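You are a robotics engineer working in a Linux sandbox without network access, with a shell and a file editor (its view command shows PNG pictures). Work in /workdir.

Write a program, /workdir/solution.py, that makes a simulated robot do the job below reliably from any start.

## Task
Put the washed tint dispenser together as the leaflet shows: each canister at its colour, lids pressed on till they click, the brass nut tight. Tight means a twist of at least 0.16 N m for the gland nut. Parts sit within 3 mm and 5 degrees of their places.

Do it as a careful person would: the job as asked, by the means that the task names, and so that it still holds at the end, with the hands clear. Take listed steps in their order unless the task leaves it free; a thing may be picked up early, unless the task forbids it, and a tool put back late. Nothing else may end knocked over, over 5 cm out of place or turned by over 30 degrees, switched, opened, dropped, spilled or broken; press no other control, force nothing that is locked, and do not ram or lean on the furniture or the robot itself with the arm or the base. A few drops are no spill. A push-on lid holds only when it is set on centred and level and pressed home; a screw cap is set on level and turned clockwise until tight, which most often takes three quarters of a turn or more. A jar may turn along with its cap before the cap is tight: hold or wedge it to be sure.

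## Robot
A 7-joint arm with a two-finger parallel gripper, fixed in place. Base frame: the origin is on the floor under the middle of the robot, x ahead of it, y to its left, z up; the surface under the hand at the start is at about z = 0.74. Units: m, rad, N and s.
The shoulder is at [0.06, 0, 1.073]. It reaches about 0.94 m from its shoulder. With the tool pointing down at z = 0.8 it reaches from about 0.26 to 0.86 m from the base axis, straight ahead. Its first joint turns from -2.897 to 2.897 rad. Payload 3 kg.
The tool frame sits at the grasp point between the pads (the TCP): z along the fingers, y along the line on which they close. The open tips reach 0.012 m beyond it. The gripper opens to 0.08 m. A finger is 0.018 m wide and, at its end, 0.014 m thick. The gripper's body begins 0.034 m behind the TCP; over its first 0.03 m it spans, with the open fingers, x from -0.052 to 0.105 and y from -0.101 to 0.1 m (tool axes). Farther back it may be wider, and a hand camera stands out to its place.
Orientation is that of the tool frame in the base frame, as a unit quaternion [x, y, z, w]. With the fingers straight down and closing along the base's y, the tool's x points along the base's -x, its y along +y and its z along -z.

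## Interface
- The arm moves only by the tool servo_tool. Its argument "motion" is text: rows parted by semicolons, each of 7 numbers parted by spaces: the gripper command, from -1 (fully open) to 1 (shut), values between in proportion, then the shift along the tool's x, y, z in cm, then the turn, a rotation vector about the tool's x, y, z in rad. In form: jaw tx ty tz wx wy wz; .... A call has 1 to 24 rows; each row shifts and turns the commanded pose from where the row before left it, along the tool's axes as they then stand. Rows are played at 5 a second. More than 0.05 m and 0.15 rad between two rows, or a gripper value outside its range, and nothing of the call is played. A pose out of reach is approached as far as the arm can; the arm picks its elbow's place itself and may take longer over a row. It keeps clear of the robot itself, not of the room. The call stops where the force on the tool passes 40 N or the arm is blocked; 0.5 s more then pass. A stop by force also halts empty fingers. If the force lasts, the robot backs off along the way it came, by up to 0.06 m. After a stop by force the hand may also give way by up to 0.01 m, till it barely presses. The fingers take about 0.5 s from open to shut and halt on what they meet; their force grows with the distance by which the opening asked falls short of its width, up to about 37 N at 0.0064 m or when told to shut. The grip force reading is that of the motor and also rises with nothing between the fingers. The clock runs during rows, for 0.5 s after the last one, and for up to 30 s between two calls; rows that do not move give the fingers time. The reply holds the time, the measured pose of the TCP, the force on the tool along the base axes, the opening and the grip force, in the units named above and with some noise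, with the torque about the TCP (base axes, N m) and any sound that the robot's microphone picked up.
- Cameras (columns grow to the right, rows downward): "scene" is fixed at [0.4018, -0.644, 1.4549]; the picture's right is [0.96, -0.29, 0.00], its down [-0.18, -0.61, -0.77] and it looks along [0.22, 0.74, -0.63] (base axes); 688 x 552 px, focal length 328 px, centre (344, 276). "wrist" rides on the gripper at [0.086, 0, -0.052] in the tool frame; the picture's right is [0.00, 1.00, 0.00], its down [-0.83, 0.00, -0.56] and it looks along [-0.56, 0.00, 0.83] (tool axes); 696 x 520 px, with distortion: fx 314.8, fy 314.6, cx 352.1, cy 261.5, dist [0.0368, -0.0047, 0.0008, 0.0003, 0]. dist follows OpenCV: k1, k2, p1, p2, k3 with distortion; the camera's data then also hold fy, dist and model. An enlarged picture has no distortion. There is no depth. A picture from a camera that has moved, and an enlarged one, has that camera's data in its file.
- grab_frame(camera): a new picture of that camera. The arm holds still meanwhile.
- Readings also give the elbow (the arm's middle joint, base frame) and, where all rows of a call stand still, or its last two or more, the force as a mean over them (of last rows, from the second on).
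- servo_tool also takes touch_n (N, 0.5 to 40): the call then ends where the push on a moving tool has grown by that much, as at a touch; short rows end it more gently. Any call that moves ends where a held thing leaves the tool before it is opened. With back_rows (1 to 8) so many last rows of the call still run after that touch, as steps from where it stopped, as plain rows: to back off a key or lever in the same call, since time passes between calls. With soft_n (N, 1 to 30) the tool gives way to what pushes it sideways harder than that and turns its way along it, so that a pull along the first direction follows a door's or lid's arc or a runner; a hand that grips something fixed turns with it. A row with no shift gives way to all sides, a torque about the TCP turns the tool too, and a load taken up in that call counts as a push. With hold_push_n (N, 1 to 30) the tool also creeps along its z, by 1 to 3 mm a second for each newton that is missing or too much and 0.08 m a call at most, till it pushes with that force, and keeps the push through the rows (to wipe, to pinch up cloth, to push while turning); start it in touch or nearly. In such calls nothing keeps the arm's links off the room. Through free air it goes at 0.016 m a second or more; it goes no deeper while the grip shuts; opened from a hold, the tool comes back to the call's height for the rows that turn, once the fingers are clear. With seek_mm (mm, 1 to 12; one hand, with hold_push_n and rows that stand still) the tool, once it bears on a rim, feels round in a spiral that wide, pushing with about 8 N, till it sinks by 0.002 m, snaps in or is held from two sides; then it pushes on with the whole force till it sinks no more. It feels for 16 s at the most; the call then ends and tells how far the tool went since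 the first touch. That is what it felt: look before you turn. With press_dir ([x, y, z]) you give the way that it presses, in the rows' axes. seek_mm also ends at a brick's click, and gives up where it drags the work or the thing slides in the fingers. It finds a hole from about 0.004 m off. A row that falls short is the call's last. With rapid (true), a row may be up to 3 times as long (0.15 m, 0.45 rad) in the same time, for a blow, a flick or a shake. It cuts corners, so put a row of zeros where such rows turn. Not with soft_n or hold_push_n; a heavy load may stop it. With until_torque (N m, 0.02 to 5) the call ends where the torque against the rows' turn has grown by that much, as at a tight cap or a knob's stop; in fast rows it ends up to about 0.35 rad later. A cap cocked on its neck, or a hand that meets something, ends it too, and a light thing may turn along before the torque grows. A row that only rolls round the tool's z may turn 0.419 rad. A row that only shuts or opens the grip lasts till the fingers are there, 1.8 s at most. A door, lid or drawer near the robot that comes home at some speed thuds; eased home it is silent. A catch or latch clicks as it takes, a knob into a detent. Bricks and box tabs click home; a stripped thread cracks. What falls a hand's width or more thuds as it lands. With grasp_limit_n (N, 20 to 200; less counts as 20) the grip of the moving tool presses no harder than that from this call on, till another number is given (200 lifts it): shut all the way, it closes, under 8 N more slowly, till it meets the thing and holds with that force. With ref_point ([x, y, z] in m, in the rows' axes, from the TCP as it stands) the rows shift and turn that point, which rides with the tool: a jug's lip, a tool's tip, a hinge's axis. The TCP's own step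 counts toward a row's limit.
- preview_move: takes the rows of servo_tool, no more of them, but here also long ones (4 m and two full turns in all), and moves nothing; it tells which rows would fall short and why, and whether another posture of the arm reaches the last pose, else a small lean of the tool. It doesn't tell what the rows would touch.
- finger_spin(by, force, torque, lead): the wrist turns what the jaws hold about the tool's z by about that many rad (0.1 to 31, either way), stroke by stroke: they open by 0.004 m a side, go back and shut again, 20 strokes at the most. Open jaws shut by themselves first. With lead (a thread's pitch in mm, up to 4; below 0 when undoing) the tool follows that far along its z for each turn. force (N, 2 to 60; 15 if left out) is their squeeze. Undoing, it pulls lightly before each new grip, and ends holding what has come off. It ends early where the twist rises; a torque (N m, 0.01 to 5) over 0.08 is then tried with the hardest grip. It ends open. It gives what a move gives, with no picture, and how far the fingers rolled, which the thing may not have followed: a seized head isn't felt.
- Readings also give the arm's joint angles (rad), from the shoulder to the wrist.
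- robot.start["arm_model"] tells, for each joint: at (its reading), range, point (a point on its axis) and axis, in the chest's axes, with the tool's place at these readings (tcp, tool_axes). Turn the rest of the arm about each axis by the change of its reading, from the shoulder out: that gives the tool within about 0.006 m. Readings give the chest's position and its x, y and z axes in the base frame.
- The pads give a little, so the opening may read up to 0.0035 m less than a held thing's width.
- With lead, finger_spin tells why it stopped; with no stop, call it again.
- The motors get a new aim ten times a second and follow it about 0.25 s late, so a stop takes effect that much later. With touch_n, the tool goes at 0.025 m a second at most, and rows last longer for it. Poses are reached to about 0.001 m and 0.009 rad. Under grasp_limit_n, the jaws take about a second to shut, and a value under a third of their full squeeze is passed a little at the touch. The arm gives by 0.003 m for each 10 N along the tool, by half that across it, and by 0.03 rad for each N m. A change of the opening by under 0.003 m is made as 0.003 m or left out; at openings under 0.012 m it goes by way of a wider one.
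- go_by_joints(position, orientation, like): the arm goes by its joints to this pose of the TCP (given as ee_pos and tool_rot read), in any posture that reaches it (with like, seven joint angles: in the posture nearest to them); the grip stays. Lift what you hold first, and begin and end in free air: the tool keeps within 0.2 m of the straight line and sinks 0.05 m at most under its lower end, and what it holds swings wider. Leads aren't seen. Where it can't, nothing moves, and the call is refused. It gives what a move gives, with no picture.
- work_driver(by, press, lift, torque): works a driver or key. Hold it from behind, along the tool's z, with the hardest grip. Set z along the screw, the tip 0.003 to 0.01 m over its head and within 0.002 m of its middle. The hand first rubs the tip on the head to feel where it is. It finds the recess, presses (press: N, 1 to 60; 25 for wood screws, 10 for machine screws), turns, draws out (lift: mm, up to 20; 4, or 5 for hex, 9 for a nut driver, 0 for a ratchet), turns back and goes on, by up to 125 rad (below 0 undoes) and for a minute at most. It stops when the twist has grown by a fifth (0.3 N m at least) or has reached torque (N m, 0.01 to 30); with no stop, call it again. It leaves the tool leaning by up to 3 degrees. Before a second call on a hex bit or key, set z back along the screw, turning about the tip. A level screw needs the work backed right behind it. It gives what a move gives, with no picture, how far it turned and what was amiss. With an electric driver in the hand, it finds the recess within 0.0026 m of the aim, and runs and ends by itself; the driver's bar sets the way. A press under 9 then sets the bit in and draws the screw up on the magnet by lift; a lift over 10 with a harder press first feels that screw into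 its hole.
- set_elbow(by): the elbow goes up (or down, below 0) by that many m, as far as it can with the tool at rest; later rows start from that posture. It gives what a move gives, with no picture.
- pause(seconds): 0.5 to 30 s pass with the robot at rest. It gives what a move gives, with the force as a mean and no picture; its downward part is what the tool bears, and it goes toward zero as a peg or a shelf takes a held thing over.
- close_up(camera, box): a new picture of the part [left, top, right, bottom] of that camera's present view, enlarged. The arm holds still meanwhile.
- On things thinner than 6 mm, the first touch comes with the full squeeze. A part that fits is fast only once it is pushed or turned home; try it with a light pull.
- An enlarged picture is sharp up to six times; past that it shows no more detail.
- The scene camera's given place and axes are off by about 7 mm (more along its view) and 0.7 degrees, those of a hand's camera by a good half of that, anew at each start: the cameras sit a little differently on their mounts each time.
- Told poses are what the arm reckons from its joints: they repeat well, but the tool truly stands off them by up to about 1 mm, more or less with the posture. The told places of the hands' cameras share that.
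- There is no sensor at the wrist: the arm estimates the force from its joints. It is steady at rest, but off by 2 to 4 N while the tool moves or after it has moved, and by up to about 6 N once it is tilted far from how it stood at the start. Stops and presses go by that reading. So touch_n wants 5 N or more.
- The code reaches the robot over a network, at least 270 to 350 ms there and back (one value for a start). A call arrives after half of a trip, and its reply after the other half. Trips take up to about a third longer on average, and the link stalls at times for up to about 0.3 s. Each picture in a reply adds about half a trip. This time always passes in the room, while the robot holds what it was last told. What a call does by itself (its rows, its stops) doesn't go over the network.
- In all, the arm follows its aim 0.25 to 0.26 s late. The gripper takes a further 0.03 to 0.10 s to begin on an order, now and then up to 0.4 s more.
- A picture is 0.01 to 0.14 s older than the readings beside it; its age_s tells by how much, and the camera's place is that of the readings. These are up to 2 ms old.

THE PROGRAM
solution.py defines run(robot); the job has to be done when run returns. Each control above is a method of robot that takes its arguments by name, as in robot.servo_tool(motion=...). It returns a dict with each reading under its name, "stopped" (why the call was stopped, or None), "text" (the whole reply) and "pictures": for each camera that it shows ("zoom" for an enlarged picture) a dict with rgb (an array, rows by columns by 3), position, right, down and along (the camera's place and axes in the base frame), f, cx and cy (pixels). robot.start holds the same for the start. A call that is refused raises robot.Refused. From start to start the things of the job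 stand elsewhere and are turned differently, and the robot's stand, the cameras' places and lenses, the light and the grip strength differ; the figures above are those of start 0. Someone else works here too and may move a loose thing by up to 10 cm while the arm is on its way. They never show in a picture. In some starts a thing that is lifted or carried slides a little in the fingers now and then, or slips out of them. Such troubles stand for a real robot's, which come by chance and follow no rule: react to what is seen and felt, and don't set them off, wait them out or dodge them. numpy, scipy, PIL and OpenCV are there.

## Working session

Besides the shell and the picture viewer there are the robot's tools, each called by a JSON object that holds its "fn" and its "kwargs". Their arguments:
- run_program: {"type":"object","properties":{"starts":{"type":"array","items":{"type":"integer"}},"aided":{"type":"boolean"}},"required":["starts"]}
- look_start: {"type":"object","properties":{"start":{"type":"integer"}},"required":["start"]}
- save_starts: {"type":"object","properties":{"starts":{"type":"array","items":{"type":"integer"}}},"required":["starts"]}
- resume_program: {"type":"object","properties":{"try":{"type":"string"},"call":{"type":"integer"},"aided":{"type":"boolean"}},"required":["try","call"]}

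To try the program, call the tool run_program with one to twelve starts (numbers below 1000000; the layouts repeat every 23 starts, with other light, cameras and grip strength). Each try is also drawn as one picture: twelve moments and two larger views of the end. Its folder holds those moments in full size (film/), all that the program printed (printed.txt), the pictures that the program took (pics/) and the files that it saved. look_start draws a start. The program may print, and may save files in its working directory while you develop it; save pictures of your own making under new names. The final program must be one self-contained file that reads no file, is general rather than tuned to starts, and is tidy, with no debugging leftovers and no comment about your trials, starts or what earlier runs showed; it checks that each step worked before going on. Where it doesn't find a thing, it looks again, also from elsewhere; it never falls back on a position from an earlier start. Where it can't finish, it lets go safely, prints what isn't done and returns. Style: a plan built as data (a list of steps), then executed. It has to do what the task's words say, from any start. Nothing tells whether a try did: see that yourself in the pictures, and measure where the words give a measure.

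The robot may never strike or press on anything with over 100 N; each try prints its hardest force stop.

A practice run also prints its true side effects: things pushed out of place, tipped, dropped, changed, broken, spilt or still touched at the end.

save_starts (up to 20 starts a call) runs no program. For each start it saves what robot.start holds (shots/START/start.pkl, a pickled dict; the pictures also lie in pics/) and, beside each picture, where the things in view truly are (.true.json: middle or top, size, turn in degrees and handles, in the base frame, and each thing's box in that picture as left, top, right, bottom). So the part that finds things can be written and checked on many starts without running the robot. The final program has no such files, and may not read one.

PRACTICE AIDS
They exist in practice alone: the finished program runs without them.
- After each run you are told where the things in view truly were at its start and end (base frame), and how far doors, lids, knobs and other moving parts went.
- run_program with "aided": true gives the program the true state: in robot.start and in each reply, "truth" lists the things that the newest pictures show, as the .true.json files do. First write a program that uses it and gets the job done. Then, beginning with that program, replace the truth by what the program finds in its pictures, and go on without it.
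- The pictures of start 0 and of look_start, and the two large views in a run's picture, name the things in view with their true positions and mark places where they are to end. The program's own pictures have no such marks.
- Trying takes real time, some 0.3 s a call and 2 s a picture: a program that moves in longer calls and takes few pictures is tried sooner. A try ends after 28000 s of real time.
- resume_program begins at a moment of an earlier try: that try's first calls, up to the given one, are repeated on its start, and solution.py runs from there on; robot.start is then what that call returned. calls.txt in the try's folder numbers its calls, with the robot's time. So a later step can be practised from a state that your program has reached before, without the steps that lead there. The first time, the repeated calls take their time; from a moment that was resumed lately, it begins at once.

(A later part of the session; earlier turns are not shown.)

View /tmp/a.png

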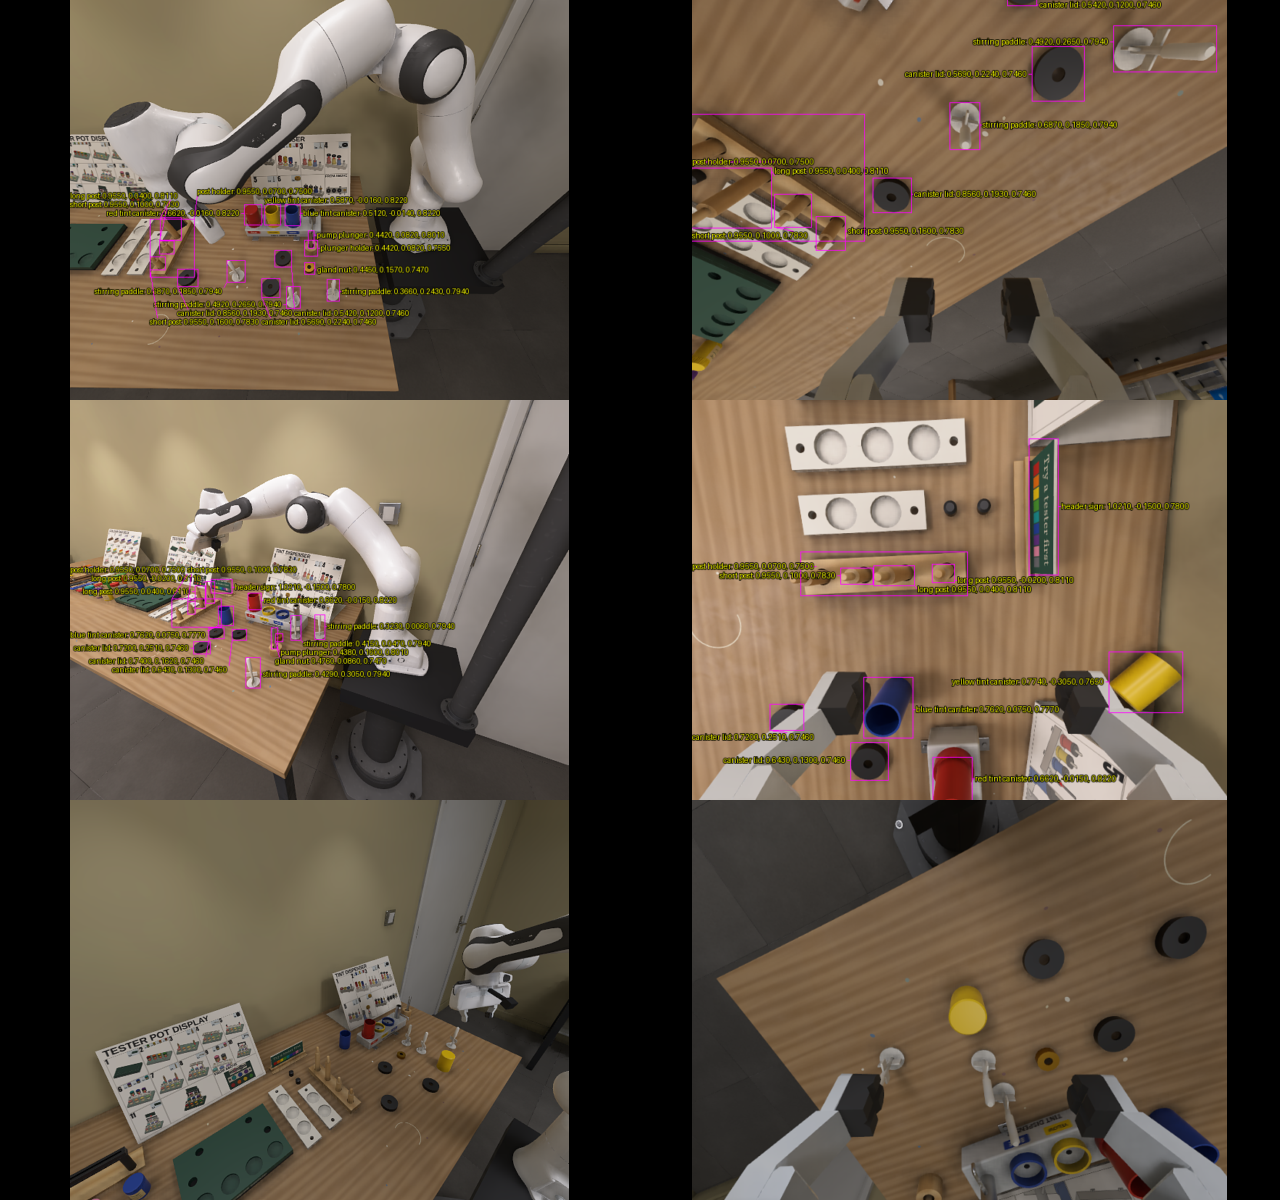

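```bash
cd /workdir; ls; wc -l src/*.py dev/*.py; cat src/a_base.py src/b_fit.py
```

```text
__pycache__
build.sh
dev
pics
runs
shots
solution.py
src
start0
   322 src/a_base.py
   153 src/b_fit.py
    52 src/c_stereo.py
   233 src/d_parts.py
   244 src/e_bench.py
   454 src/f_job.py
    11 dev/b1.py
    40 dev/ba.py
    15 dev/d1.py
    17 dev/d2.py
    20 dev/d3.py
    14 dev/e1.py
    18 dev/e2.py
    33 dev/e3.py
    26 dev/e4.py
    20 dev/e5.py
    12 dev/e6.py
    10 dev/e7.py
    11 dev/e8.py
     7 dev/ed.py
    45 dev/hooks.py
    77 dev/lib0.py
    18 dev/m1.py
    43 dev/m2.py
    37 dev/m3.py
     9 dev/mont.py
    42 dev/off.py
    10 dev/pic.py
    19 dev/r1.py
    15 dev/r2.py
     4 dev/r3.py
    19 dev/r4.py
     4 dev/r5.py
     4 dev/r6.py
    26 dev/resume.py
    18 dev/s1.py
    12 dev/s2.py
    13 dev/s3.py
    13 dev/s4.py
    17 dev/s5.py
    11 dev/s6.py
    24 dev/s7.py
     7 dev/show.py
    41 dev/t1.py
    16 dev/t10.py
     6 dev/t11.py
    12 dev/t12.py
    25 dev/t13.py
    10 dev/t14.py
    16 dev/t15.py
     9 dev/t16.py
     6 dev/t17.py
    29 dev/t18.py
    28 dev/t19.py
    10 dev/t2.py
     2 dev/t20.py
    16 dev/t21.py
    16 dev/t22.py
    11 dev/t23.py
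     5 dev/t24.py
    12 dev/t25.py
     5 dev/t26.py
    23 dev/t27.py
    56 dev/t28.py
    17 dev/t29.py
    27 dev/t3.py
    19 dev/t30.py
    15 dev/t31.py
    13 dev/t32.py
    19 dev/t33.py
    13 dev/t34.py
     8 dev/t35.py
    25 dev/t36.py
    12 dev/t37.py
    11 dev/t3b.py
    17 dev/t4.py
    29 dev/t5.py
    13 dev/t6.py
    10 dev/t7.py
    18 dev/t8.py
    17 dev/t9.py
    53 dev/vis0.py
  2889 total
"""Assembles the tint dispenser: canisters, paddles, lids, plunger and gland nut.

All lengths are in metres and all places in the base frame, unless a name says otherwise.
"""
from dataclasses import dataclass, replace
from functools import cache
from itertools import chain, product

import cv2
import numpy as np
from scipy.ndimage import gaussian_filter
from scipy.optimize import least_squares
from scipy.spatial.transform import Rotation

UP = np.array([0.0, 0.0, 1.0])
TABLE = 0.7405
DECK = TABLE + 0.045
TRAVEL = 1.03


class Trouble(Exception):
    """A step did not come out as it should."""


def heading(angle):
    return np.array([np.cos(angle), np.sin(angle), 0.0])


def wrapped(angle):
    return (angle + np.pi) % (2 * np.pi) - np.pi


def at_height(point, z):
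    return np.array([point[0], point[1], z])


def apart(a, b):
    """Horizontal distance."""
    return np.hypot(a[0] - b[0], a[1] - b[1])


# ---------------------------------------------------------------- the arm

SHOULDER = np.array([0.06, 0.0, 1.073])
YAW_RANGE = np.radians([-105, 195])
FULL_OPENING = 0.08
STILL = [[0] * 6] * 2


def attitude(yaw, tilt):
    """Tool axes for fingers that point down, leaning by tilt towards the heading yaw."""
    ahead, left = heading(yaw), heading(yaw + np.pi / 2)
    return np.c_[-np.cos(tilt) * ahead - np.sin(tilt) * UP, left, np.sin(tilt) * ahead - np.cos(tilt) * UP]


def azimuth(point):
    return np.arctan2(point[1], point[0] - SHOULDER[0])


def wrist_of(point, along):
    """The middle of the last joint, and the wrist centre, which stands off its axis towards the shoulder."""
    flange = point - 0.207 * along
    inward = np.cross(along, np.cross(SHOULDER - flange, along))
    return flange, flange + 0.088 * inward / np.linalg.norm(inward)


def in_reach(point, yaw, tilt, span=0.712):
    flange, wrist = wrist_of(point, attitude(yaw, tilt)[:, 2])
    return (0.27 < np.linalg.norm(wrist - SHOULDER) < span and apart(flange, SHOULDER) > 0.29
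            and YAW_RANGE[0] < yaw - azimuth(point) < YAW_RANGE[1])


def wrist_allows(point, yaw, tilt):
    """Whether the wrist stays bent the usual way and its last joint in range, with the elbow up."""
    _, left, along = attitude(yaw, tilt).T
    flange, wrist = wrist_of(point, along)
    span, out = np.linalg.norm(wrist - SHOULDER), heading(azimuth(flange))
    slant = np.arccos((SHOULDER - wrist)[2] / span) - np.arccos((0.393 ** 2 + span ** 2 - 0.326 ** 2) / (2 * 0.393 * span)) - 0.21
    hinge = np.cross(np.sin(slant) * out - np.cos(slant) * UP, along)
    turn = yaw - azimuth(point)
    roll = turn + wrapped(np.arctan2(np.cross(left, hinge) @ along, left @ hinge) - turn)
    return slant > np.arctan2(along @ out, -along[2]) - 0.1 and YAW_RANGE[0] < roll < YAW_RANGE[1]


def yaw_at(point, way):
    """A heading as a yaw, counted round the way that the wrist can turn at a point."""
    middle = azimuth(point) + YAW_RANGE.mean()
    return middle + wrapped(way - middle)


def drawn_in(point, yaw, tilt):
    """The nearest place in easy reach, on the line from the shoulder's foot through the point."""
    way = heading(azimuth(point))
    for shift in sorted(np.arange(-0.5, 0.3, 0.004), key=abs):
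        if in_reach(point + shift * way, yaw, tilt, 0.7):
            return point + shift * way
    raise Trouble('a pose is out of reach')


class Arm:
    """Turns poses into rows, and keeps track of the commanded pose that the rows build on."""

    def __init__(self, robot):
        self.robot = robot
        self.opening, self.heard = FULL_OPENING, ''
        self.height_error = 0.0    # by how much the told poses are too high
        self.read(robot.start)
        self.aim_here()

    def read(self, reply):
        self.reply = reply
        self.place = reply['ee_pos'] - self.height_error * UP
        self.axes = Rotation.from_quat(reply['tool_rot']).as_matrix()
        self.width = reply['gripper_width']
        self.heard += str(reply.get('heard', ''))
        return reply

    def aim_here(self):
        self.aim, self.aim_axes = self.place.copy(), self.axes.copy()
        self.yaw = yaw_at(self.place, np.arctan2(-self.axes[0, 1], self.axes[1, 1]))
        self.tilt = np.arcsin(-self.axes[2, 0])

    def play(self, rows, **guards):
        """Returns whether the rows ran to their end."""
        jaw = 1 - 2 * self.opening / FULL_OPENING
        for first in range(0, len(rows), 24):
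            motion = '; '.join(' '.join(f'{v:.5f}' for v in (jaw, *row)) for row in rows[first:first + 24])
            try:
                reply = self.read(self.robot.servo_tool(motion=motion, **guards))
            except self.robot.Refused as refusal:
                self.aim_here()
                raise Trouble(f'a move was refused: {refusal}') from refusal
            if reply['stopped'] or any(key.startswith('out of reach') for key in reply):
                self.aim_here()
                if 'left the tool' in str(reply['stopped']):
                    raise Trouble('it slipped out of the fingers')
                return False
        return True

    def rows_to(self, point, yaw, tilt, step, turn=0.13):
        swing = abs(yaw - self.yaw) + abs(tilt - self.tilt)
        count = int(max(np.linalg.norm(point - self.aim) / step, swing / turn)) + 1
        rows, shift = [], (point - self.aim) / count
        for share in np.arange(1, count + 1) / count:
            axes = attitude(self.yaw + share * (yaw - self.yaw), self.tilt + share * (tilt - self.tilt))
            rows.append([*(100 * shift @ self.aim_axes), *Rotation.from_matrix(self.aim_axes.T @ axes).as_rotvec()])
            self.aim_axes = axes
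        self.aim, self.yaw, self.tilt = np.array(point), yaw, tilt
        return rows

    def run_through(self, poses, step):
        """Moves through free air, and takes its bearings anew where the commanded pose has crept off the reckoned one."""
        if not self.play([row for pose in poses for row in self.rows_to(*pose, step)]):
            raise Trouble(self.reply['stopped'] or 'a pose is out of reach')
        if np.linalg.norm(self.place - self.aim) > 0.0015 or abs(self.axes - self.aim_axes).max() > 0.012:
            self.aim_here()

    def move(self, point, yaw=None, tilt=None, step=0.025):
        self.run_through([(point, self.yaw if yaw is None else yaw, self.tilt if tilt is None else tilt)], step)

    def rise(self, z):
        self.move(at_height(self.aim, max(z, self.aim[2])))

    def shift(self, way, step=0.02, **guards):
        """A fine move without turning. Returns whether it ran to its end."""
        return self.play(self.rows_to(self.aim + way, self.yaw, self.tilt, step) + STILL, **guards)

    def right_elbow(self):
        """Brings the elbow back over the line from shoulder to hand, for it wanders sideways on long moves."""
        joints = np.array(self.reply['joint angles'])
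        if abs(joints[2]) < 0.35:
            return
        model, goal = self.robot.start['arm_model'], Rotation.from_matrix(self.aim_axes)

        def miss(angles):
            place, axes = np.array(model['tcp']), Rotation.from_matrix(np.transpose(model['tool_axes']))
            for angle, point, axis in zip((angles - model['at'])[::-1], model['point'][::-1], model['axis'][::-1]):
                turn = Rotation.from_rotvec(angle * np.array(axis))
                place, axes = point + turn.apply(place - point), turn * axes
            return np.r_[place + self.reply['chest position'] - self.aim, (axes * goal.inv()).as_rotvec(), angles[2]]

        seed = [azimuth(self.aim), joints[1], 0, joints[3], 0, joints[5], azimuth(self.aim) - self.yaw]
        try:
            self.read(self.robot.go_by_joints(position=(self.aim + self.height_error * UP).tolist(),
                                              orientation=goal.as_quat().tolist(), like=least_squares(miss, seed).x.tolist()))
        except self.robot.Refused:
            self.read(self.robot.set_elbow(by=0.3))

    def travel(self, point, yaw, tilt, step=0.045):
        """A long move, kept within easy reach, with the elbow seen to on the way."""
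        start, goal = np.r_[self.aim, self.yaw, self.tilt], np.r_[point, yaw, tilt]
        count = int(max(np.abs(goal - start)[3:].sum() / 0.12, np.linalg.norm(point - self.aim) / 0.04)) + 1
        for leg in np.array_split(np.linspace(start, goal, count + 1)[1:], count // 14 + 1):
            self.run_through([(drawn_in(pose[:3], *pose[3:]), *pose[3:]) for pose in leg], step)
            self.right_elbow()

    def sink(self, depth, step):
        """Goes straight down till a touch that lasts, since the force is only an estimate. Returns whether it got there."""
        goal = self.aim - depth * UP
        for _ in range(4):
            before = self.place[2]
            if self.shift(goal - self.aim, step, touch_n=6):
                return True
            if before - self.place[2] < 0.0015:
                break
        return False

    def push(self, force, twist=0.0, **guards):
        """Presses straight down with a force, meanwhile turning about the vertical, and eases off again."""
        rows = (self.rows_to(self.aim, self.yaw + twist, self.tilt, 1, 0.08) if twist else STILL) + STILL
        if self.play(rows, hold_push_n=force, press_dir=(-UP @ self.aim_axes).tolist(), **guards):
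            self.shift(0.0003 * force * UP)
            self.aim_here()

    def grip(self, opening):
        self.opening = min(opening, FULL_OPENING)
        self.play(STILL)
        return self.width


# ---------------------------------------------------------------- pictures

CAMERA_PLACE = np.array([0.086, 0.0, -0.052])
CAMERA_SIGHT = np.array([-0.562, 0.0, 0.827])
CELL = 0.0015


class View:
    """A picture of the hand's camera, with the tool's pose and the jaws' width at that time."""

    def __init__(self, reply, mount):
        picture = reply['pictures']['wrist']
        self.image = np.sqrt(cv2.GaussianBlur(picture['rgb'].astype(np.float32), (0, 0), 0.8) + 8)
        left, _, right = np.linalg.svd(np.c_[picture['right'], picture['down'], picture['along']])
        self.told_axes, self.told_eye = left @ right, np.array(picture['position'])
        self.focal = np.array([picture['f'], picture.get('fy', picture['f'])])
        self.centre = np.array([picture['cx'], picture['cy']]) - 0.5
        self.size = np.array(self.image.shape[1::-1])
        self.distortion = picture.get('dist', [0] * 5)
        self.told_tool, self.tool_axes = np.array(reply['ee_pos']), Rotation.from_quat(reply['tool_rot']).as_matrix()
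        self.width, self.held = reply['gripper_width'], []
        self.remount(mount)

    def remount(self, mount):
        """Sets how the camera sits off its told pose: a shift and a turn in its own axes, and the arm's height error."""
        self.tool = self.told_tool - mount[6] * UP
        self.eye = self.told_eye + self.told_axes @ mount[:3] - mount[6] * UP
        self.axes = self.told_axes @ Rotation.from_rotvec(mount[3:6]).as_matrix()

    def project(self, points):
        local = (points - self.eye) @ self.axes
        depth = np.maximum(local[..., 2], 1e-3)
        x, y = np.clip(local[..., 0] / depth, -2, 2), np.clip(local[..., 1] / depth, -2, 2)
        k1, k2, p1, p2, k3 = self.distortion
        rr = x * x + y * y
        gain = 1 + rr * (k1 + rr * (k2 + rr * k3))
        bent = [x * gain + 2 * p1 * x * y + p2 * (rr + 2 * x * x), y * gain + p1 * (rr + 2 * y * y) + 2 * p2 * x * y]
        return np.stack(bent, -1) * self.focal + self.centre

    def sample(self, pixels):
        pixels = pixels.astype(np.float32)
        return cv2.remap(self.image, pixels[..., 0], pixels[..., 1], cv2.INTER_LINEAR, borderMode=cv2.BORDER_REPLICATE)

    def tint(self, points):
        """Red and blue against green on a plain face, as logarithms."""
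        red, green, blue = np.log(np.median(self.sample(self.project(np.array([points])))[0], 0) ** 2 - 5)
        return np.array([red - green, blue - green])

    def inside(self, pixels):
        return ((pixels > 2) & (pixels < self.size - 3)).all(-1)


def grid(middle, half, z):
    steps = np.arange(-half, half, CELL)
    x, y = np.meshgrid(middle[0] + steps, middle[1] + steps, indexing='ij')
    return np.stack([x, y, np.full_like(x, z)], -1)


def ring_kernel(radius, width=0.7):
    half = int(radius / CELL + 3 * width) + 1
    x, y = np.mgrid[-half:half + 1, -half:half + 1]
    weight = np.exp(-0.5 * ((np.hypot(x, y) - radius / CELL) / width) ** 2)
    return weight / weight.sum(), np.exp(2j * np.arctan2(y, x))


def edge_grain(view, points):
    """The edges on a level grid, as complex numbers with twice the angle of their normals; and the colours there."""
    pixels = view.project(points)
    flat = view.sample(pixels)
    slope = (cv2.Scharr(flat, -1, 0, 1) + 1j * cv2.Scharr(flat, -1, 1, 0)) / 32
    return (slope ** 2).sum(2) / ((abs(slope) ** 2).sum(2) + 0.15 ** 2) * view.inside(pixels), flat


def roundness(view, points, radii):
    """For each point of a level grid, how well edges trace circles of these radii round it (1 at best)."""
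    grain, flat = edge_grain(view, points)
    score = 0
    for radius in radii:
        weight, direction = ring_kernel(radius)
        score = score + sum(cv2.filter2D(part(grain).copy(), -1, weight * part(direction)) for part in (np.real, np.imag))
    return score / len(radii), flat


HUES = {'red': (0.82, -0.41, -0.41), 'yellow': (0.49, 0.32, -0.81), 'blue': (-0.61, -0.16, 0.77)}
RING_ALONG = {'red': 0.075, 'yellow': 0.0, 'blue': -0.075}


def spot_dispenser(view, middle, half):
    """The best row of three coloured rings in a view: score (3 at best), middle ring's place, heading."""
    points = grid(middle, half, 0.8)
    score, flat = roundness(view, points, (0.0256, 0.030))
    tone = np.log(flat)
    contrast = cv2.filter2D(tone, -1, ring_kernel(0.028)[0]) - cv2.filter2D(tone, -1, ring_kernel(0.008, 3)[0])
    rings = {colour: cv2.dilate(score.clip(0, 1) * (contrast @ hue / 0.2).clip(0, 1), np.ones((3, 3)))
             for colour, hue in HUES.items()}
    found = []
    for angle in np.radians(np.arange(0, 360, 2)):
        total = sum(np.roll(rings[colour], np.rint(-along / CELL * heading(angle)[:2]).astype(int), (0, 1))
                    for colour, along in RING_ALONG.items())
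        cell = np.unravel_index(total.argmax(), total.shape)
        found.append((total[cell], points[cell], angle))
    return max(found, key=lambda entry: entry[0])


# ---------------------------------------------------------------- fitting round things to pictures

@dataclass(frozen=True)
class Shape:
    """A round thing on its foot: stacked drums (radius, bottom, top) and further circles (radius, height)."""
    drums: tuple
    circles: tuple = ()


def behind_drum(points, eye, radius, bottom, top):
    ray = eye - points
    ends = (np.array([[bottom + 2e-4], [top - 2e-4]]) - points[:, 2]) / (ray[:, 2] + 1e-9)
    enter, leave = ends.min(0).clip(0, 1), ends.max(0).clip(0, 1)
    nearest = (-(points * ray)[:, :2].sum(1) / (ray[:, :2] ** 2).sum(1)).clip(enter, leave)
    return (enter < leave) & (np.linalg.norm((points + nearest[:, None] * ray)[:, :2], axis=1) < radius - 1e-4)


def behind_fingers(view, points):
    eye, hidden = (view.eye - view.tool) @ view.tool_axes, False
    ray = (points - view.tool) @ view.tool_axes - eye + 1e-9
    for side in (-1, 1):
        for half, thick, front, back in ((0.0105, 0.017, 0.014, -0.012), (0.013, 0.03, -0.008, -0.06)):
            box = np.array([[-half, side * (view.width / 2 - 0.001), back], [half, side * (view.width / 2 + thick), front]])
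            ends = (box[:, None] - eye) / ray
            hidden = hidden | (ends.min(0).max(1) < np.minimum(ends.max(0).min(1), 1))
    return hidden


def outline(view, shape, foot, axes, others=()):
    """Points and tangents of the edges that a view should show of a shape, in the shape's own frame."""
    eye = (view.eye - foot) @ axes
    points, tangents = [], []
    for radius, z in {*shape.circles, *((radius, z) for radius, *ends in shape.drums for z in ends)}:
        turn = np.exp(2j * np.pi * np.linspace(0, 1, int(np.clip(3500 * radius, 16, 80)), endpoint=False))
        points.append(np.c_[radius * turn.real, radius * turn.imag, np.full(len(turn), z)])
        tangents.append(np.c_[-turn.imag, turn.real, np.zeros(len(turn))])
    for radius, bottom, top in shape.drums:
        heights = np.arange(bottom + 0.002, top - 0.001, 0.002)
        if np.hypot(*eye[:2]) > 1.5 * radius:
            for side in (-1, 1):
                angle = np.arctan2(eye[1], eye[0]) + side * np.arccos(radius / np.hypot(*eye[:2]))
                points.append(radius * heading(angle) + np.outer(heights, UP))
                tangents.append(np.tile(UP, (len(heights), 1)))
    points, tangents = np.vstack(points), np.vstack(tangents)
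    placed = foot + points @ axes.T
    shown = view.inside(view.project(placed)) & ~behind_fingers(view, placed)
    for other, other_foot, other_axes in ((shape, foot, axes), *view.held, *others):
        for drum in other.drums:
            shown &= ~behind_drum((placed - other_foot) @ other_axes, (view.eye - other_foot) @ other_axes, *drum)
    return points[shown], tangents[shown]


def likeness(view, shape, foot, axes, points, grain, shifts):
    """How well a level grid's edges trace a shape near the grid's middle, for each pair of shifts by so many cells."""
    local, tangents = outline(view, shape, foot, axes)
    rays = foot + np.array([local, local + 1e-4 * tangents]) @ axes.T - view.eye
    flat, further = view.eye + rays * (points[0, 0, 2] - view.eye[2]) / rays[..., 2:]
    i, j = np.rint((flat - points[0, 0])[:, :2] / CELL).astype(int).clip(-shifts[0], len(points) - shifts[-1] - 1).T
    normals = -np.exp(2j * np.angle((further - flat) @ [1, 1j, 0]))
    traced = grain[i[:, None, None] + shifts[:, None], j[:, None, None] + shifts]
    return np.tensordot(normals.conj(), traced, 1).real / max(len(local), 100)


def find_edges(view, points, tangents, reach):
    """The strongest edge across each outline point: its pixel, its normal in metres per pixel, its weight."""
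    pixels = view.project(points)
    along = view.project(points + 1e-4 * tangents) - pixels
    along /= np.linalg.norm(along, axis=1, keepdims=True) + 1e-12
    across = along[:, ::-1] * [1, -1]
    scale = view.focal[0] / ((points - view.eye) @ view.axes[:, 2])
    span = max(1.5, round(2 * reach * np.median(scale)) / 2)
    steps = np.arange(-span - 1, span + 1.1, 0.5)
    lines = pixels[:, None] + steps[:, None] * across[:, None]
    profile = sum(view.sample(lines + shift * along[:, None]) ** 2 for shift in (-1.5, 0, 1.5)) / 3
    slope = np.linalg.norm((profile[:, 2:] - profile[:, :-2]) / np.sqrt(4 * profile.mean(1, keepdims=True)), axis=2)
    peaks = (slope[:, 1:-1] >= slope[:, 2:]) & (slope[:, 1:-1] >= slope[:, :-2])
    best = (slope[:, 1:-1] * peaks * np.exp(-(steps[2:-2] / span) ** 2)).argmax(1)
    before, peak, after = (slope[np.arange(len(best)), best + k] for k in range(3))
    offset = steps[best + 2] + (0.25 * (before - after) / np.minimum(before - 2 * peak + after, -1e-6)).clip(-0.5, 0.5)
    weight = ((peak - 0.08) / 0.3).clip(0, 1) * peaks.any(1)
    return pixels + offset[:, None] * across, across / scale[:, None], weight


REACHES = (0.002, 0.001, 0.0006)


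def fit(views, model, guess, spread, reaches=REACHES, others=()):
    """Adjusts the numbers of model(numbers, view) -> [(shape, foot, axes)] to the edges in the views.

    The spread tells how far each number may be from its guess. Also returns the share of the outline that was met.
    """
    guess, stiffness = np.array(guess, float), np.asarray(spread, float) ** -2.0
    numbers, share = guess.copy(), 0.0
    for reach in reaches:
        seen = []
        for view in views:
            for index, (shape, foot, axes) in enumerate(model(numbers, view)):
                points, tangents = outline(view, shape, foot, axes, others)
                if len(points) > 8:
                    seen.append((view, index, points, *find_edges(view, foot + points @ axes.T, tangents @ axes.T, reach)))
        if not seen:
            return guess, 0.0

        def misses(trial):
            poses = {view: model(trial, view) for view in views}
            return np.concatenate([((view.project(poses[view][index][1] + points @ poses[view][index][2].T) - edge) * normal).sum(1)
                                   for view, index, points, edge, normal, _ in seen])

        weights = np.concatenate([entry[-1] for entry in seen])
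        pixel = np.concatenate([np.linalg.norm(entry[-2], axis=1) for entry in seen])
        miss = misses(numbers)
        slopes = np.stack([(misses(numbers + step) - miss) / 1e-5 for step in 1e-5 * np.eye(len(numbers))], 1)
        for _ in range(5):
            trust = weights / (1 + (miss / np.maximum(reach / 4, pixel / 3)) ** 2) / (pixel ** 2 + 0.0004 ** 2)
            change = np.linalg.solve(slopes.T @ (trust[:, None] * slopes) + np.diag(stiffness),
                                     slopes.T @ (trust * miss) + stiffness * (numbers - guess))
            numbers, miss = numbers - change, miss - slopes @ change
        share = np.sum(np.sqrt(weights) * (abs(miss) < np.maximum(0.0004, 0.6 * pixel))) / max(len(miss), 30)
    return numbers, share


EYE = np.eye(3)
RING_HEIGHT = 0.0135
RING = Shape((), ((0.030, RING_HEIGHT), (0.0256, RING_HEIGHT), (0.005, 0.0)))
BARREL = Shape(((0.0135, 0.04, 0.07),), ((0.0097, 0.07),))
BARREL_ALONG = -0.150


def calibrate(views, centre, angle):
    """Finds the dispenser's place (x, y) and heading together with the way the camera sits on the hand."""
    def model(numbers, view):
        view.remount(numbers[3:])
        row = [(RING, along) for along in RING_ALONG.values()] + [(BARREL, BARREL_ALONG)]
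        return [(shape, at_height(numbers, DECK) + along * heading(numbers[2]), EYE) for shape, along in row]

    def ring_pixels(view, middle, way):
        return view.project(middle + np.outer(list(RING_ALONG.values()), heading(way)))

    def misses(numbers):
        pulls = [(numbers - guess) / spread]
        for view, pixels in sightings:
            view.remount(numbers[3:])
            pulls.append((ring_pixels(view, at_height(numbers, DECK + RING_HEIGHT), numbers[2]) - pixels).ravel() / 1.5)
        return np.concatenate(pulls)

    guess = np.array([*centre[:2], angle, *np.zeros(7)])
    spread = np.array([0.02, 0.02, 0.05, 0.004, 0.004, 0.008, 0.01, 0.01, 0.01, 0.0007])
    spots = [(view, *spot_dispenser(view, centre, 0.16)) for view in views]
    sightings = [(view, ring_pixels(view, middle, way)) for view, score, middle, way in spots if score > 1.5]
    rough = least_squares(misses, guess, x_scale=spread, loss='soft_l1').x
    return fit(views, model, rough, spread, (0.002, 0.002, 0.0015, 0.001, 0.0006))
```

```bash
cd /workdir; cat src/c_stereo.py src/d_parts.py
```

```text
# ---------------------------------------------------------------- whatever else stands on the table

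def fine_detail(view, columns):
    """The view's fine contrast, evened out and free of distortion, with a fourth layer that is 0 on fingers and known columns."""
    unknown = np.ones(view.size[::-1], np.float32)
    for middle, radius, top in columns:
        rims = [at_height(middle, z) + (radius + 0.004) * heading(angle) for z in (TABLE, top + 0.004) for angle in np.arange(0, 6, 0.5)]
        cv2.fillConvexPoly(unknown, cv2.convexHull(np.int32(view.project(np.array(rims)))), 0)
    detail = view.image - cv2.GaussianBlur(view.image, (0, 0), 4)
    detail /= np.sqrt(cv2.GaussianBlur((detail ** 2).sum(2), (0, 0), 4) + 0.12 ** 2)[..., None]
    lens = np.array([[view.focal[0], 0, view.centre[0]], [0, view.focal[1], view.centre[1]], [0, 0, 1]])
    rays = np.dstack([*np.meshgrid(*map(np.arange, view.size)), np.ones(view.size[::-1])]) @ np.linalg.inv(lens).T
    far = view.eye + rays @ view.axes.T
    pixels = view.project(far).astype(np.float32)
    valid = view.inside(pixels) & ~behind_fingers(view, far.reshape(-1, 3)).reshape(far.shape[:2]) & (far[..., 2] < view.eye[2] - 0.35)
    layers = cv2.remap(np.dstack([detail * unknown[..., None], unknown]), pixels, None, cv2.INTER_LINEAR)
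    return layers * valid[..., None], lens @ view.axes.T


def relief(views, columns, corner, cells, cell):
    """A height map by plane sweeping: places where the views' fine contrast agrees, and best so along their rays."""
    details = [fine_detail(view, columns) for view in views]
    levels, agreement = np.arange(TABLE, 0.96, 0.003), []
    bests = [np.zeros(view.size[::-1] // 2, np.float32) for view in views]
    for z in levels:
        planes = [to_pixel @ np.c_[[0, cell, 0], [cell, 0, 0], at_height(corner, z) - view.eye]
                  for view, (_, to_pixel) in zip(views, details)]
        total, power = 0, 0
        for (layers, _), plane in zip(details, planes):
            flat = cv2.warpPerspective(layers, plane, (cells, cells), flags=cv2.INTER_LINEAR | cv2.WARP_INVERSE_MAP)
            total, power = total + flat, power + flat * flat
        count, power = total[..., 3], power[..., :3].sum(2)
        shared = cv2.blur((total[..., :3] ** 2).sum(2) - power, (5, 5))
        agreement.append(shared / cv2.blur((np.maximum(count, 9) - 1) * (power + 0.5), (5, 5)))
        favoured = agreement[-1] * (1.7 if z == TABLE else 1)
        for best, plane in zip(bests, planes):
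            np.maximum(best, cv2.warpPerspective(favoured, np.diag([0.5, 0.5, 1]) @ plane, best.shape[::-1]), out=best)
    agreement = np.array(agreement)
    level, i, j = np.nonzero(agreement > 0.3)
    points, score = np.c_[corner[0] + cell * i, corner[1] + cell * j, levels[level]], agreement[level, i, j]
    wins, sights = 0, 0
    for view, (layers, to_pixel), best in zip(views, details, bests):
        rays = (points - view.eye) @ to_pixel.T
        column, row = (rays[:, :2] / np.maximum(rays[:, 2:], 1e-3)).clip(0, view.size - 1).astype(int).T
        valid = layers[row, column, 3]
        wins, sights = wins + valid * (score > 0.9 * best[row // 2, column // 2]), sights + valid
    heights = np.zeros((cells, cells), np.float32)
    sure = wins >= np.maximum(5, 0.7 * sights)
    np.maximum.at(heights, (i[sure], j[sure]), points[sure, 2])
    return heights


# ---------------------------------------------------------------- the parts

@dataclass(frozen=True)
class Fall:
    """How a part lies when it has fallen over, and where it is taken then."""
    leans: tuple      # angles of its axis from the upright: flat on the table, then propped on something
    grips: tuple      # heights of the grasp point for standing it up
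    carries: tuple    # such heights, each with a skew of the hand against the axis, for carrying it as it lies
    slacks: tuple = (0.0,)    # by how much it may be set down short of a full quarter turn, to settle by itself


@dataclass(frozen=True)
class Kind:
    name: str
    shape: Shape
    grips: tuple    # heights of the grasp point over the foot, the best first
    width: float    # width at the grasp point
    mark: tuple     # a level face that shows from above: height over the table, radii, radius of its plain colour
    tint: tuple     # that face's red and blue against the deck's grey, and how far off they may be
    proof: float    # share of its outline that a picture has to show
    guide: Shape    # what it goes into or onto, standing on the deck
    mouth: float    # height of its foot over the deck where it begins to go in or on
    rim: float      # that height where it meets the rim of its guide
    rest: float     # that height when it is in place
    fall: Fall = None
    stand: Shape = None
    sign: Shape = None    # what has to show by itself, since the rest would look the same without it
    sign_proof: float = 0.3
    upturned: bool = False

    @property
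    def height(self):
        return max(z for *_, z in self.shape.drums + self.shape.circles)

    @property
    def drums(self):
        """Drums that hold it all."""
        return [*self.shape.drums, (0.005, 0.0, self.height), *([BLADES] if self.shape is PADDLE else [])]

    def span(self, skew):
        """Its width between fingers that stand askew to its axis, or at its two ends."""
        return min((self.width + 0.018 * abs(np.sin(skew))) / abs(np.cos(skew)), max(self.height, self.width))


CANISTER = Shape(((0.025, 0.0, 0.075),), ((0.022, 0.075),))
PADDLE = Shape(((0.021, 0.0, 0.003), (0.004, 0.046, 0.060), (0.0061, 0.060, 0.104)), ((0.0038, 0.108),))
BLADES = (0.019, 0.003, 0.046)
LID = Shape(((0.0285, 0.0, 0.013),), ((0.0077, 0.013), (0.0256, 0.0)))
PLUNGER = Shape(((0.009, 0.0, 0.014), (0.006, 0.014, 0.108)), ((0.004, 0.112),))
HOLDER = Shape(((0.024, 0.0, 0.030),), ((0.0106, 0.030),))
NUT = Shape(((0.0178, 0.0, 0.014),), ((0.007, 0.014), (0.0146, 0.0)))
CANISTER_TINTS = {'red': (0.9, -0.17, 0.45), 'yellow': (0.17, -1.0, 0.55), 'blue': (-0.13, 0.5, 0.35)}
SKEWS = (0.0, 0.3, -0.3, 0.55, -0.55)
CANISTER_FALL = Fall((1.57, 1.3, 1.85), (0.062, 0.070), (*product((0.0375, 0.062, 0.013), SKEWS), (0.0375, np.pi / 2)))
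DISC_FALL = Fall((1.57,), (0.0165,), ((0.007, 0.0),), slacks=(0.0, 0.05, 0.1, 0.15, 0.2))
ROD_GRIPS = (0.072, 0.086, 0.1)
ROD_CARRIES = tuple(product(ROD_GRIPS, (*SKEWS, 0.9, -0.9)))
KINDS = {kind.name: kind for kind in (
    *(Kind(f'{colour} canister', CANISTER, grips=(0.062, 0.070), width=0.050, mark=(0.075, (0.025, 0.022), 0.0235),
           tint=tint, proof=0.4, guide=RING, mouth=0.014, rim=0.014, rest=0.0, fall=CANISTER_FALL,
           sign=Shape((), CANISTER.circles)) for colour, tint in CANISTER_TINTS.items()),
    Kind('paddle', PADDLE, grips=(0.092, 0.101), width=0.0122, mark=(0.003, (0.021,), 0.015),
         tint=(0.03, -0.04, 0.12), proof=0.5, guide=CANISTER, mouth=0.075, rim=0.075, rest=0.005,
         fall=Fall((1.72, 1.6, 1.45, 1.25), ROD_GRIPS, ROD_CARRIES)),
    Kind('lid', LID, grips=(0.016, 0.018), width=0.0565, mark=(0.013, (0.0285, 0.0077), 0.018),
         tint=(0.01, 0.02, 0.14), proof=0.6, guide=CANISTER, mouth=0.113, rim=0.075, rest=0.067, fall=DISC_FALL),
    Kind('plunger', PLUNGER, grips=(0.096, 0.104), width=0.012, mark=(0.030, (0.024, 0.0106), 0.017),
         tint=(0.19, -0.31, 0.16), proof=0.55, guide=BARREL, mouth=0.070, rim=0.070, rest=0.0,
         fall=Fall((1.6, 1.35, 1.1), ROD_GRIPS, ROD_CARRIES), stand=HOLDER, sign=PLUNGER),
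    Kind('nut', NUT, grips=(0.0165, 0.018), width=0.035, mark=(0.014, (0.0178, 0.007), 0.0125),
         tint=(0.27, -1.15, 0.5), proof=0.55, guide=BARREL, mouth=0.112, rim=0.070, rest=0.066, fall=DISC_FALL))}
BARE_PLUNGER = replace(KINDS['plunger'], mark=(0.014, (0.009,), 0.0075), tint=(0.0, 0.0, 0.3), stand=None)
UPTURNED = [replace(KINDS[name], mark=mark, proof=0.55, sign=Shape((), KINDS[name].shape.circles), sign_proof=0.45, upturned=True)
            for name, mark in (('lid', (0.013, (0.0285, 0.0256), 0.018)), ('nut', (0.014, (0.0178, 0.0146), 0.0125)))]


def bare(kind):
    """A kind as it looks without its stand, and the right way up."""
    return BARE_PLUNGER if kind.shape is PLUNGER else KINDS[kind.name]


@dataclass(eq=False)
class Part:
    kind: Kind
    foot: np.ndarray
    seat: str = None
    way: float = 0.0     # for a fallen part, the heading from its foot to its top
    lean: float = 0.0    # and the angle of its axis from the upright
    doubt: int = 0

    @classmethod
    def standing(cls, kind, spot):
        if kind.upturned:
            return cls.lying(kind, spot, 0.0, np.pi)
        return cls(kind, at_height(spot, TABLE + (0.005 if kind.stand else 0.0)))

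    @classmethod
    def lying(cls, kind, spot, way, lean):
        """With its middle over a spot, and its lowest point on the table."""
        z = max(radius * np.sin(lean) - end * np.cos(lean) for radius, *ends in kind.shape.drums for end in ends)
        return cls(kind, at_height(spot - kind.height / 2 * np.sin(lean) * heading(way), TABLE + z), way=way, lean=lean)

    @property
    def axes(self):
        return attitude(self.way, np.pi - self.lean)

    @property
    def middle(self):
        return self.foot + self.kind.height / 2 * self.axes[:, 2]

    @property
    def on_side(self):
        return 0 != self.lean != np.pi

    @property
    def stray(self):
        return not self.seat and (self.on_side or self.kind is BARE_PLUNGER)

    def back(self):
        """Points along the side of its topmost drum that is uppermost when it lies."""
        radius, bottom, top = self.kind.shape.drums[-1]
        return [self.foot + self.axes @ at_height(radius * heading(angle), z)
                for angle in (-0.6, 0, 0.6) for z in np.linspace(bottom + 0.005, top - 0.005, 8)]

    def grasp_point(self, height, tilt, skew):
        """A point of its axis, or of its wall for a grip by the ends, raised as far as keeps tilted fingertips off the table."""
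        point = self.foot + height * self.axes[:, 2]
        if abs(np.cos(skew)) < 0.1:
            point -= (self.kind.width / 2 - 0.003) * attitude(self.way + skew, tilt)[:, 2]
        return at_height(point, max(point[2], TABLE + 0.0022 + 0.012 * np.cos(tilt) + 0.009 * abs(np.sin(tilt))))

    def meets(self, points):
        """Whether any of these points is in it or as good as touches it."""
        x, y, z = ((points - self.foot) @ self.axes).T
        return any(((np.hypot(x, y) < radius + 0.002) & (bottom - 0.002 < z) & (z < top + 0.002)).any()
                   for radius, bottom, top in self.kind.drums)

    def pieces(self):
        stand = [(self.kind.stand, at_height(self.foot, TABLE), EYE)] if self.kind.stand and not self.seat else []
        return [(self.kind.shape, self.foot, self.axes), *stand]

    def columns(self):
        """Upright columns (middle, radius, top) that hold it all."""
        levels = [(self.foot + z * self.axes[:, 2], radius)
                  for radius, bottom, top in self.kind.drums for z in np.linspace(top, bottom, 8 if self.lean else 1)]
        stand = [(foot, radius, foot[2] + top) for shape, foot, _ in self.pieces()[1:] for radius, _, top in shape.drums]
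        return [*stand, *((middle, radius, middle[2] + radius * np.sin(self.lean)) for middle, radius in levels)]


@dataclass
class Hold:
    """How a part sits in the fingers."""
    kind: Kind
    offset: np.ndarray    # from the grasp point to the part's foot: ahead, to the left and up when the part is upright
    tilt: float           # the tool's tilt at which the part is upright

    def pose(self, tool, tool_axes):
        axes = tool_axes @ attitude(0, self.tilt).T
        return self.kind.shape, tool + axes @ self.offset, axes

    def refitted(self, view):
        """The hold as a view shows it, also where the part has slid down in the fingers."""
        def hold(numbers):
            return Hold(self.kind, numbers[:3], numbers[3])

        down = -UP @ self.pose(view.tool, view.tool_axes)[2]
        fits = [fit([view], lambda numbers, _: [hold(numbers).pose(view.tool, view.tool_axes)],
                    [*(self.offset + slide * down), self.tilt], (0.002, 0.001, 0.002, 0.02)) for slide in np.arange(0, 0.016, 0.003)]
        numbers, share = max(fits, key=lambda entry: entry[1] + 0.12 * (entry is fits[0]))
        note('watch', view.width, hold(numbers), share, [round(float(entry[1]), 2) for entry in fits])
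        return hold(numbers)


# ---------------------------------------------------------------- room for the hand

MAP_CELL = 0.002
MAP_CELLS = 560
MARGINS = np.arange(9) * MAP_CELL


def box_skin(low, high, spacing=0.005):
    """Points on the faces of a box."""
    axes = [np.linspace(a, b, int(abs(b - a) / spacing) + 2) for a, b in zip(low, high)]
    points = np.stack(np.meshgrid(*axes), -1).reshape(-1, 3)
    return points[((points == low) | (points == high)).any(1)]


@cache
def hand_points(opening):
    """The skin of the hand and its camera in the tool frame."""
    boxes = [((-0.019, -0.098, -0.04), (0.019, 0.098, -0.0345)), ((-0.052, -0.017, -0.08), (-0.029, 0.017, -0.045)),
             ((0.086, -0.016, -0.06), (0.102, 0.016, -0.049)), ((0.07, -0.016, -0.08), (0.11, 0.016, -0.061), 0.008),
             ((-0.022, -0.104, -0.09), (0.022, 0.104, -0.046), 0.012)]
    for side in (-1, 1):
        boxes += [((-0.009, side * opening / 2, 0.0), (0.009, side * (opening / 2 + 0.015), 0.012)),
                  ((-0.0105, side * opening / 2, -0.016), (0.0105, side * (opening / 2 + 0.020), -0.008)),
                  ((-0.0105, side * opening / 2, -0.026), (0.0105, side * (opening / 2 + 0.026), -0.018))]
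    neck = [0.05 * heading(angle) - back * UP for back in (0.1, 0.13, 0.16) for angle in np.arange(0, 2 * np.pi, 0.2)]
    return np.vstack([*(box_skin(*box) for box in boxes), neck])


WRIST_BALL = np.array([0.07 * (np.sin(low) * heading(angle) - np.cos(low) * UP)
                       for low in (0.15, 0.4, 0.7, 1.0, 1.3) for angle in np.arange(0, 2 * np.pi, 0.25)])


class Room:
    """A height map that tells how much room the hand has."""

    def __init__(self, heights, corner):
        self.corner = corner
        self.grown = np.dstack([cv2.dilate(heights, cv2.getStructuringElement(cv2.MORPH_ELLIPSE, (2 * k + 1,) * 2))
                                for k in range(len(MARGINS))])

    def cells(self, points):
        return tuple(np.rint((points[:, :2] - self.corner) / MAP_CELL).astype(int).clip(0, MAP_CELLS - 1).T)

    def free_round(self, spots):
        """How far the table is free round each of these spots."""
        return MAP_CELL * cv2.distanceTransform(np.uint8(self.grown[..., 0] == 0), cv2.DIST_L2, 5)[self.cells(spots)]

    def gap(self, skin, point, yaw, tilt):
        """The least gap between hand and anything else at a pose, up to the widest margin; below 0 if out of the question."""
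        if not in_reach(point, yaw, tilt):
            return -1.0
        axes = attitude(yaw, tilt)
        points = np.vstack([point + skin @ axes.T, wrist_of(point, axes[:, 2])[1] + WRIST_BALL])
        if points[:, 2].min() < TABLE + 0.002:
            return -1.0
        i, j = self.cells(points)
        near = points[:, 2] < self.grown[i, j, -1] + MARGINS[-1]
        return np.hypot(MARGINS, (points[near, 2:] - self.grown[i[near], j[near]]).clip(0)).min(initial=MARGINS[-1])
```

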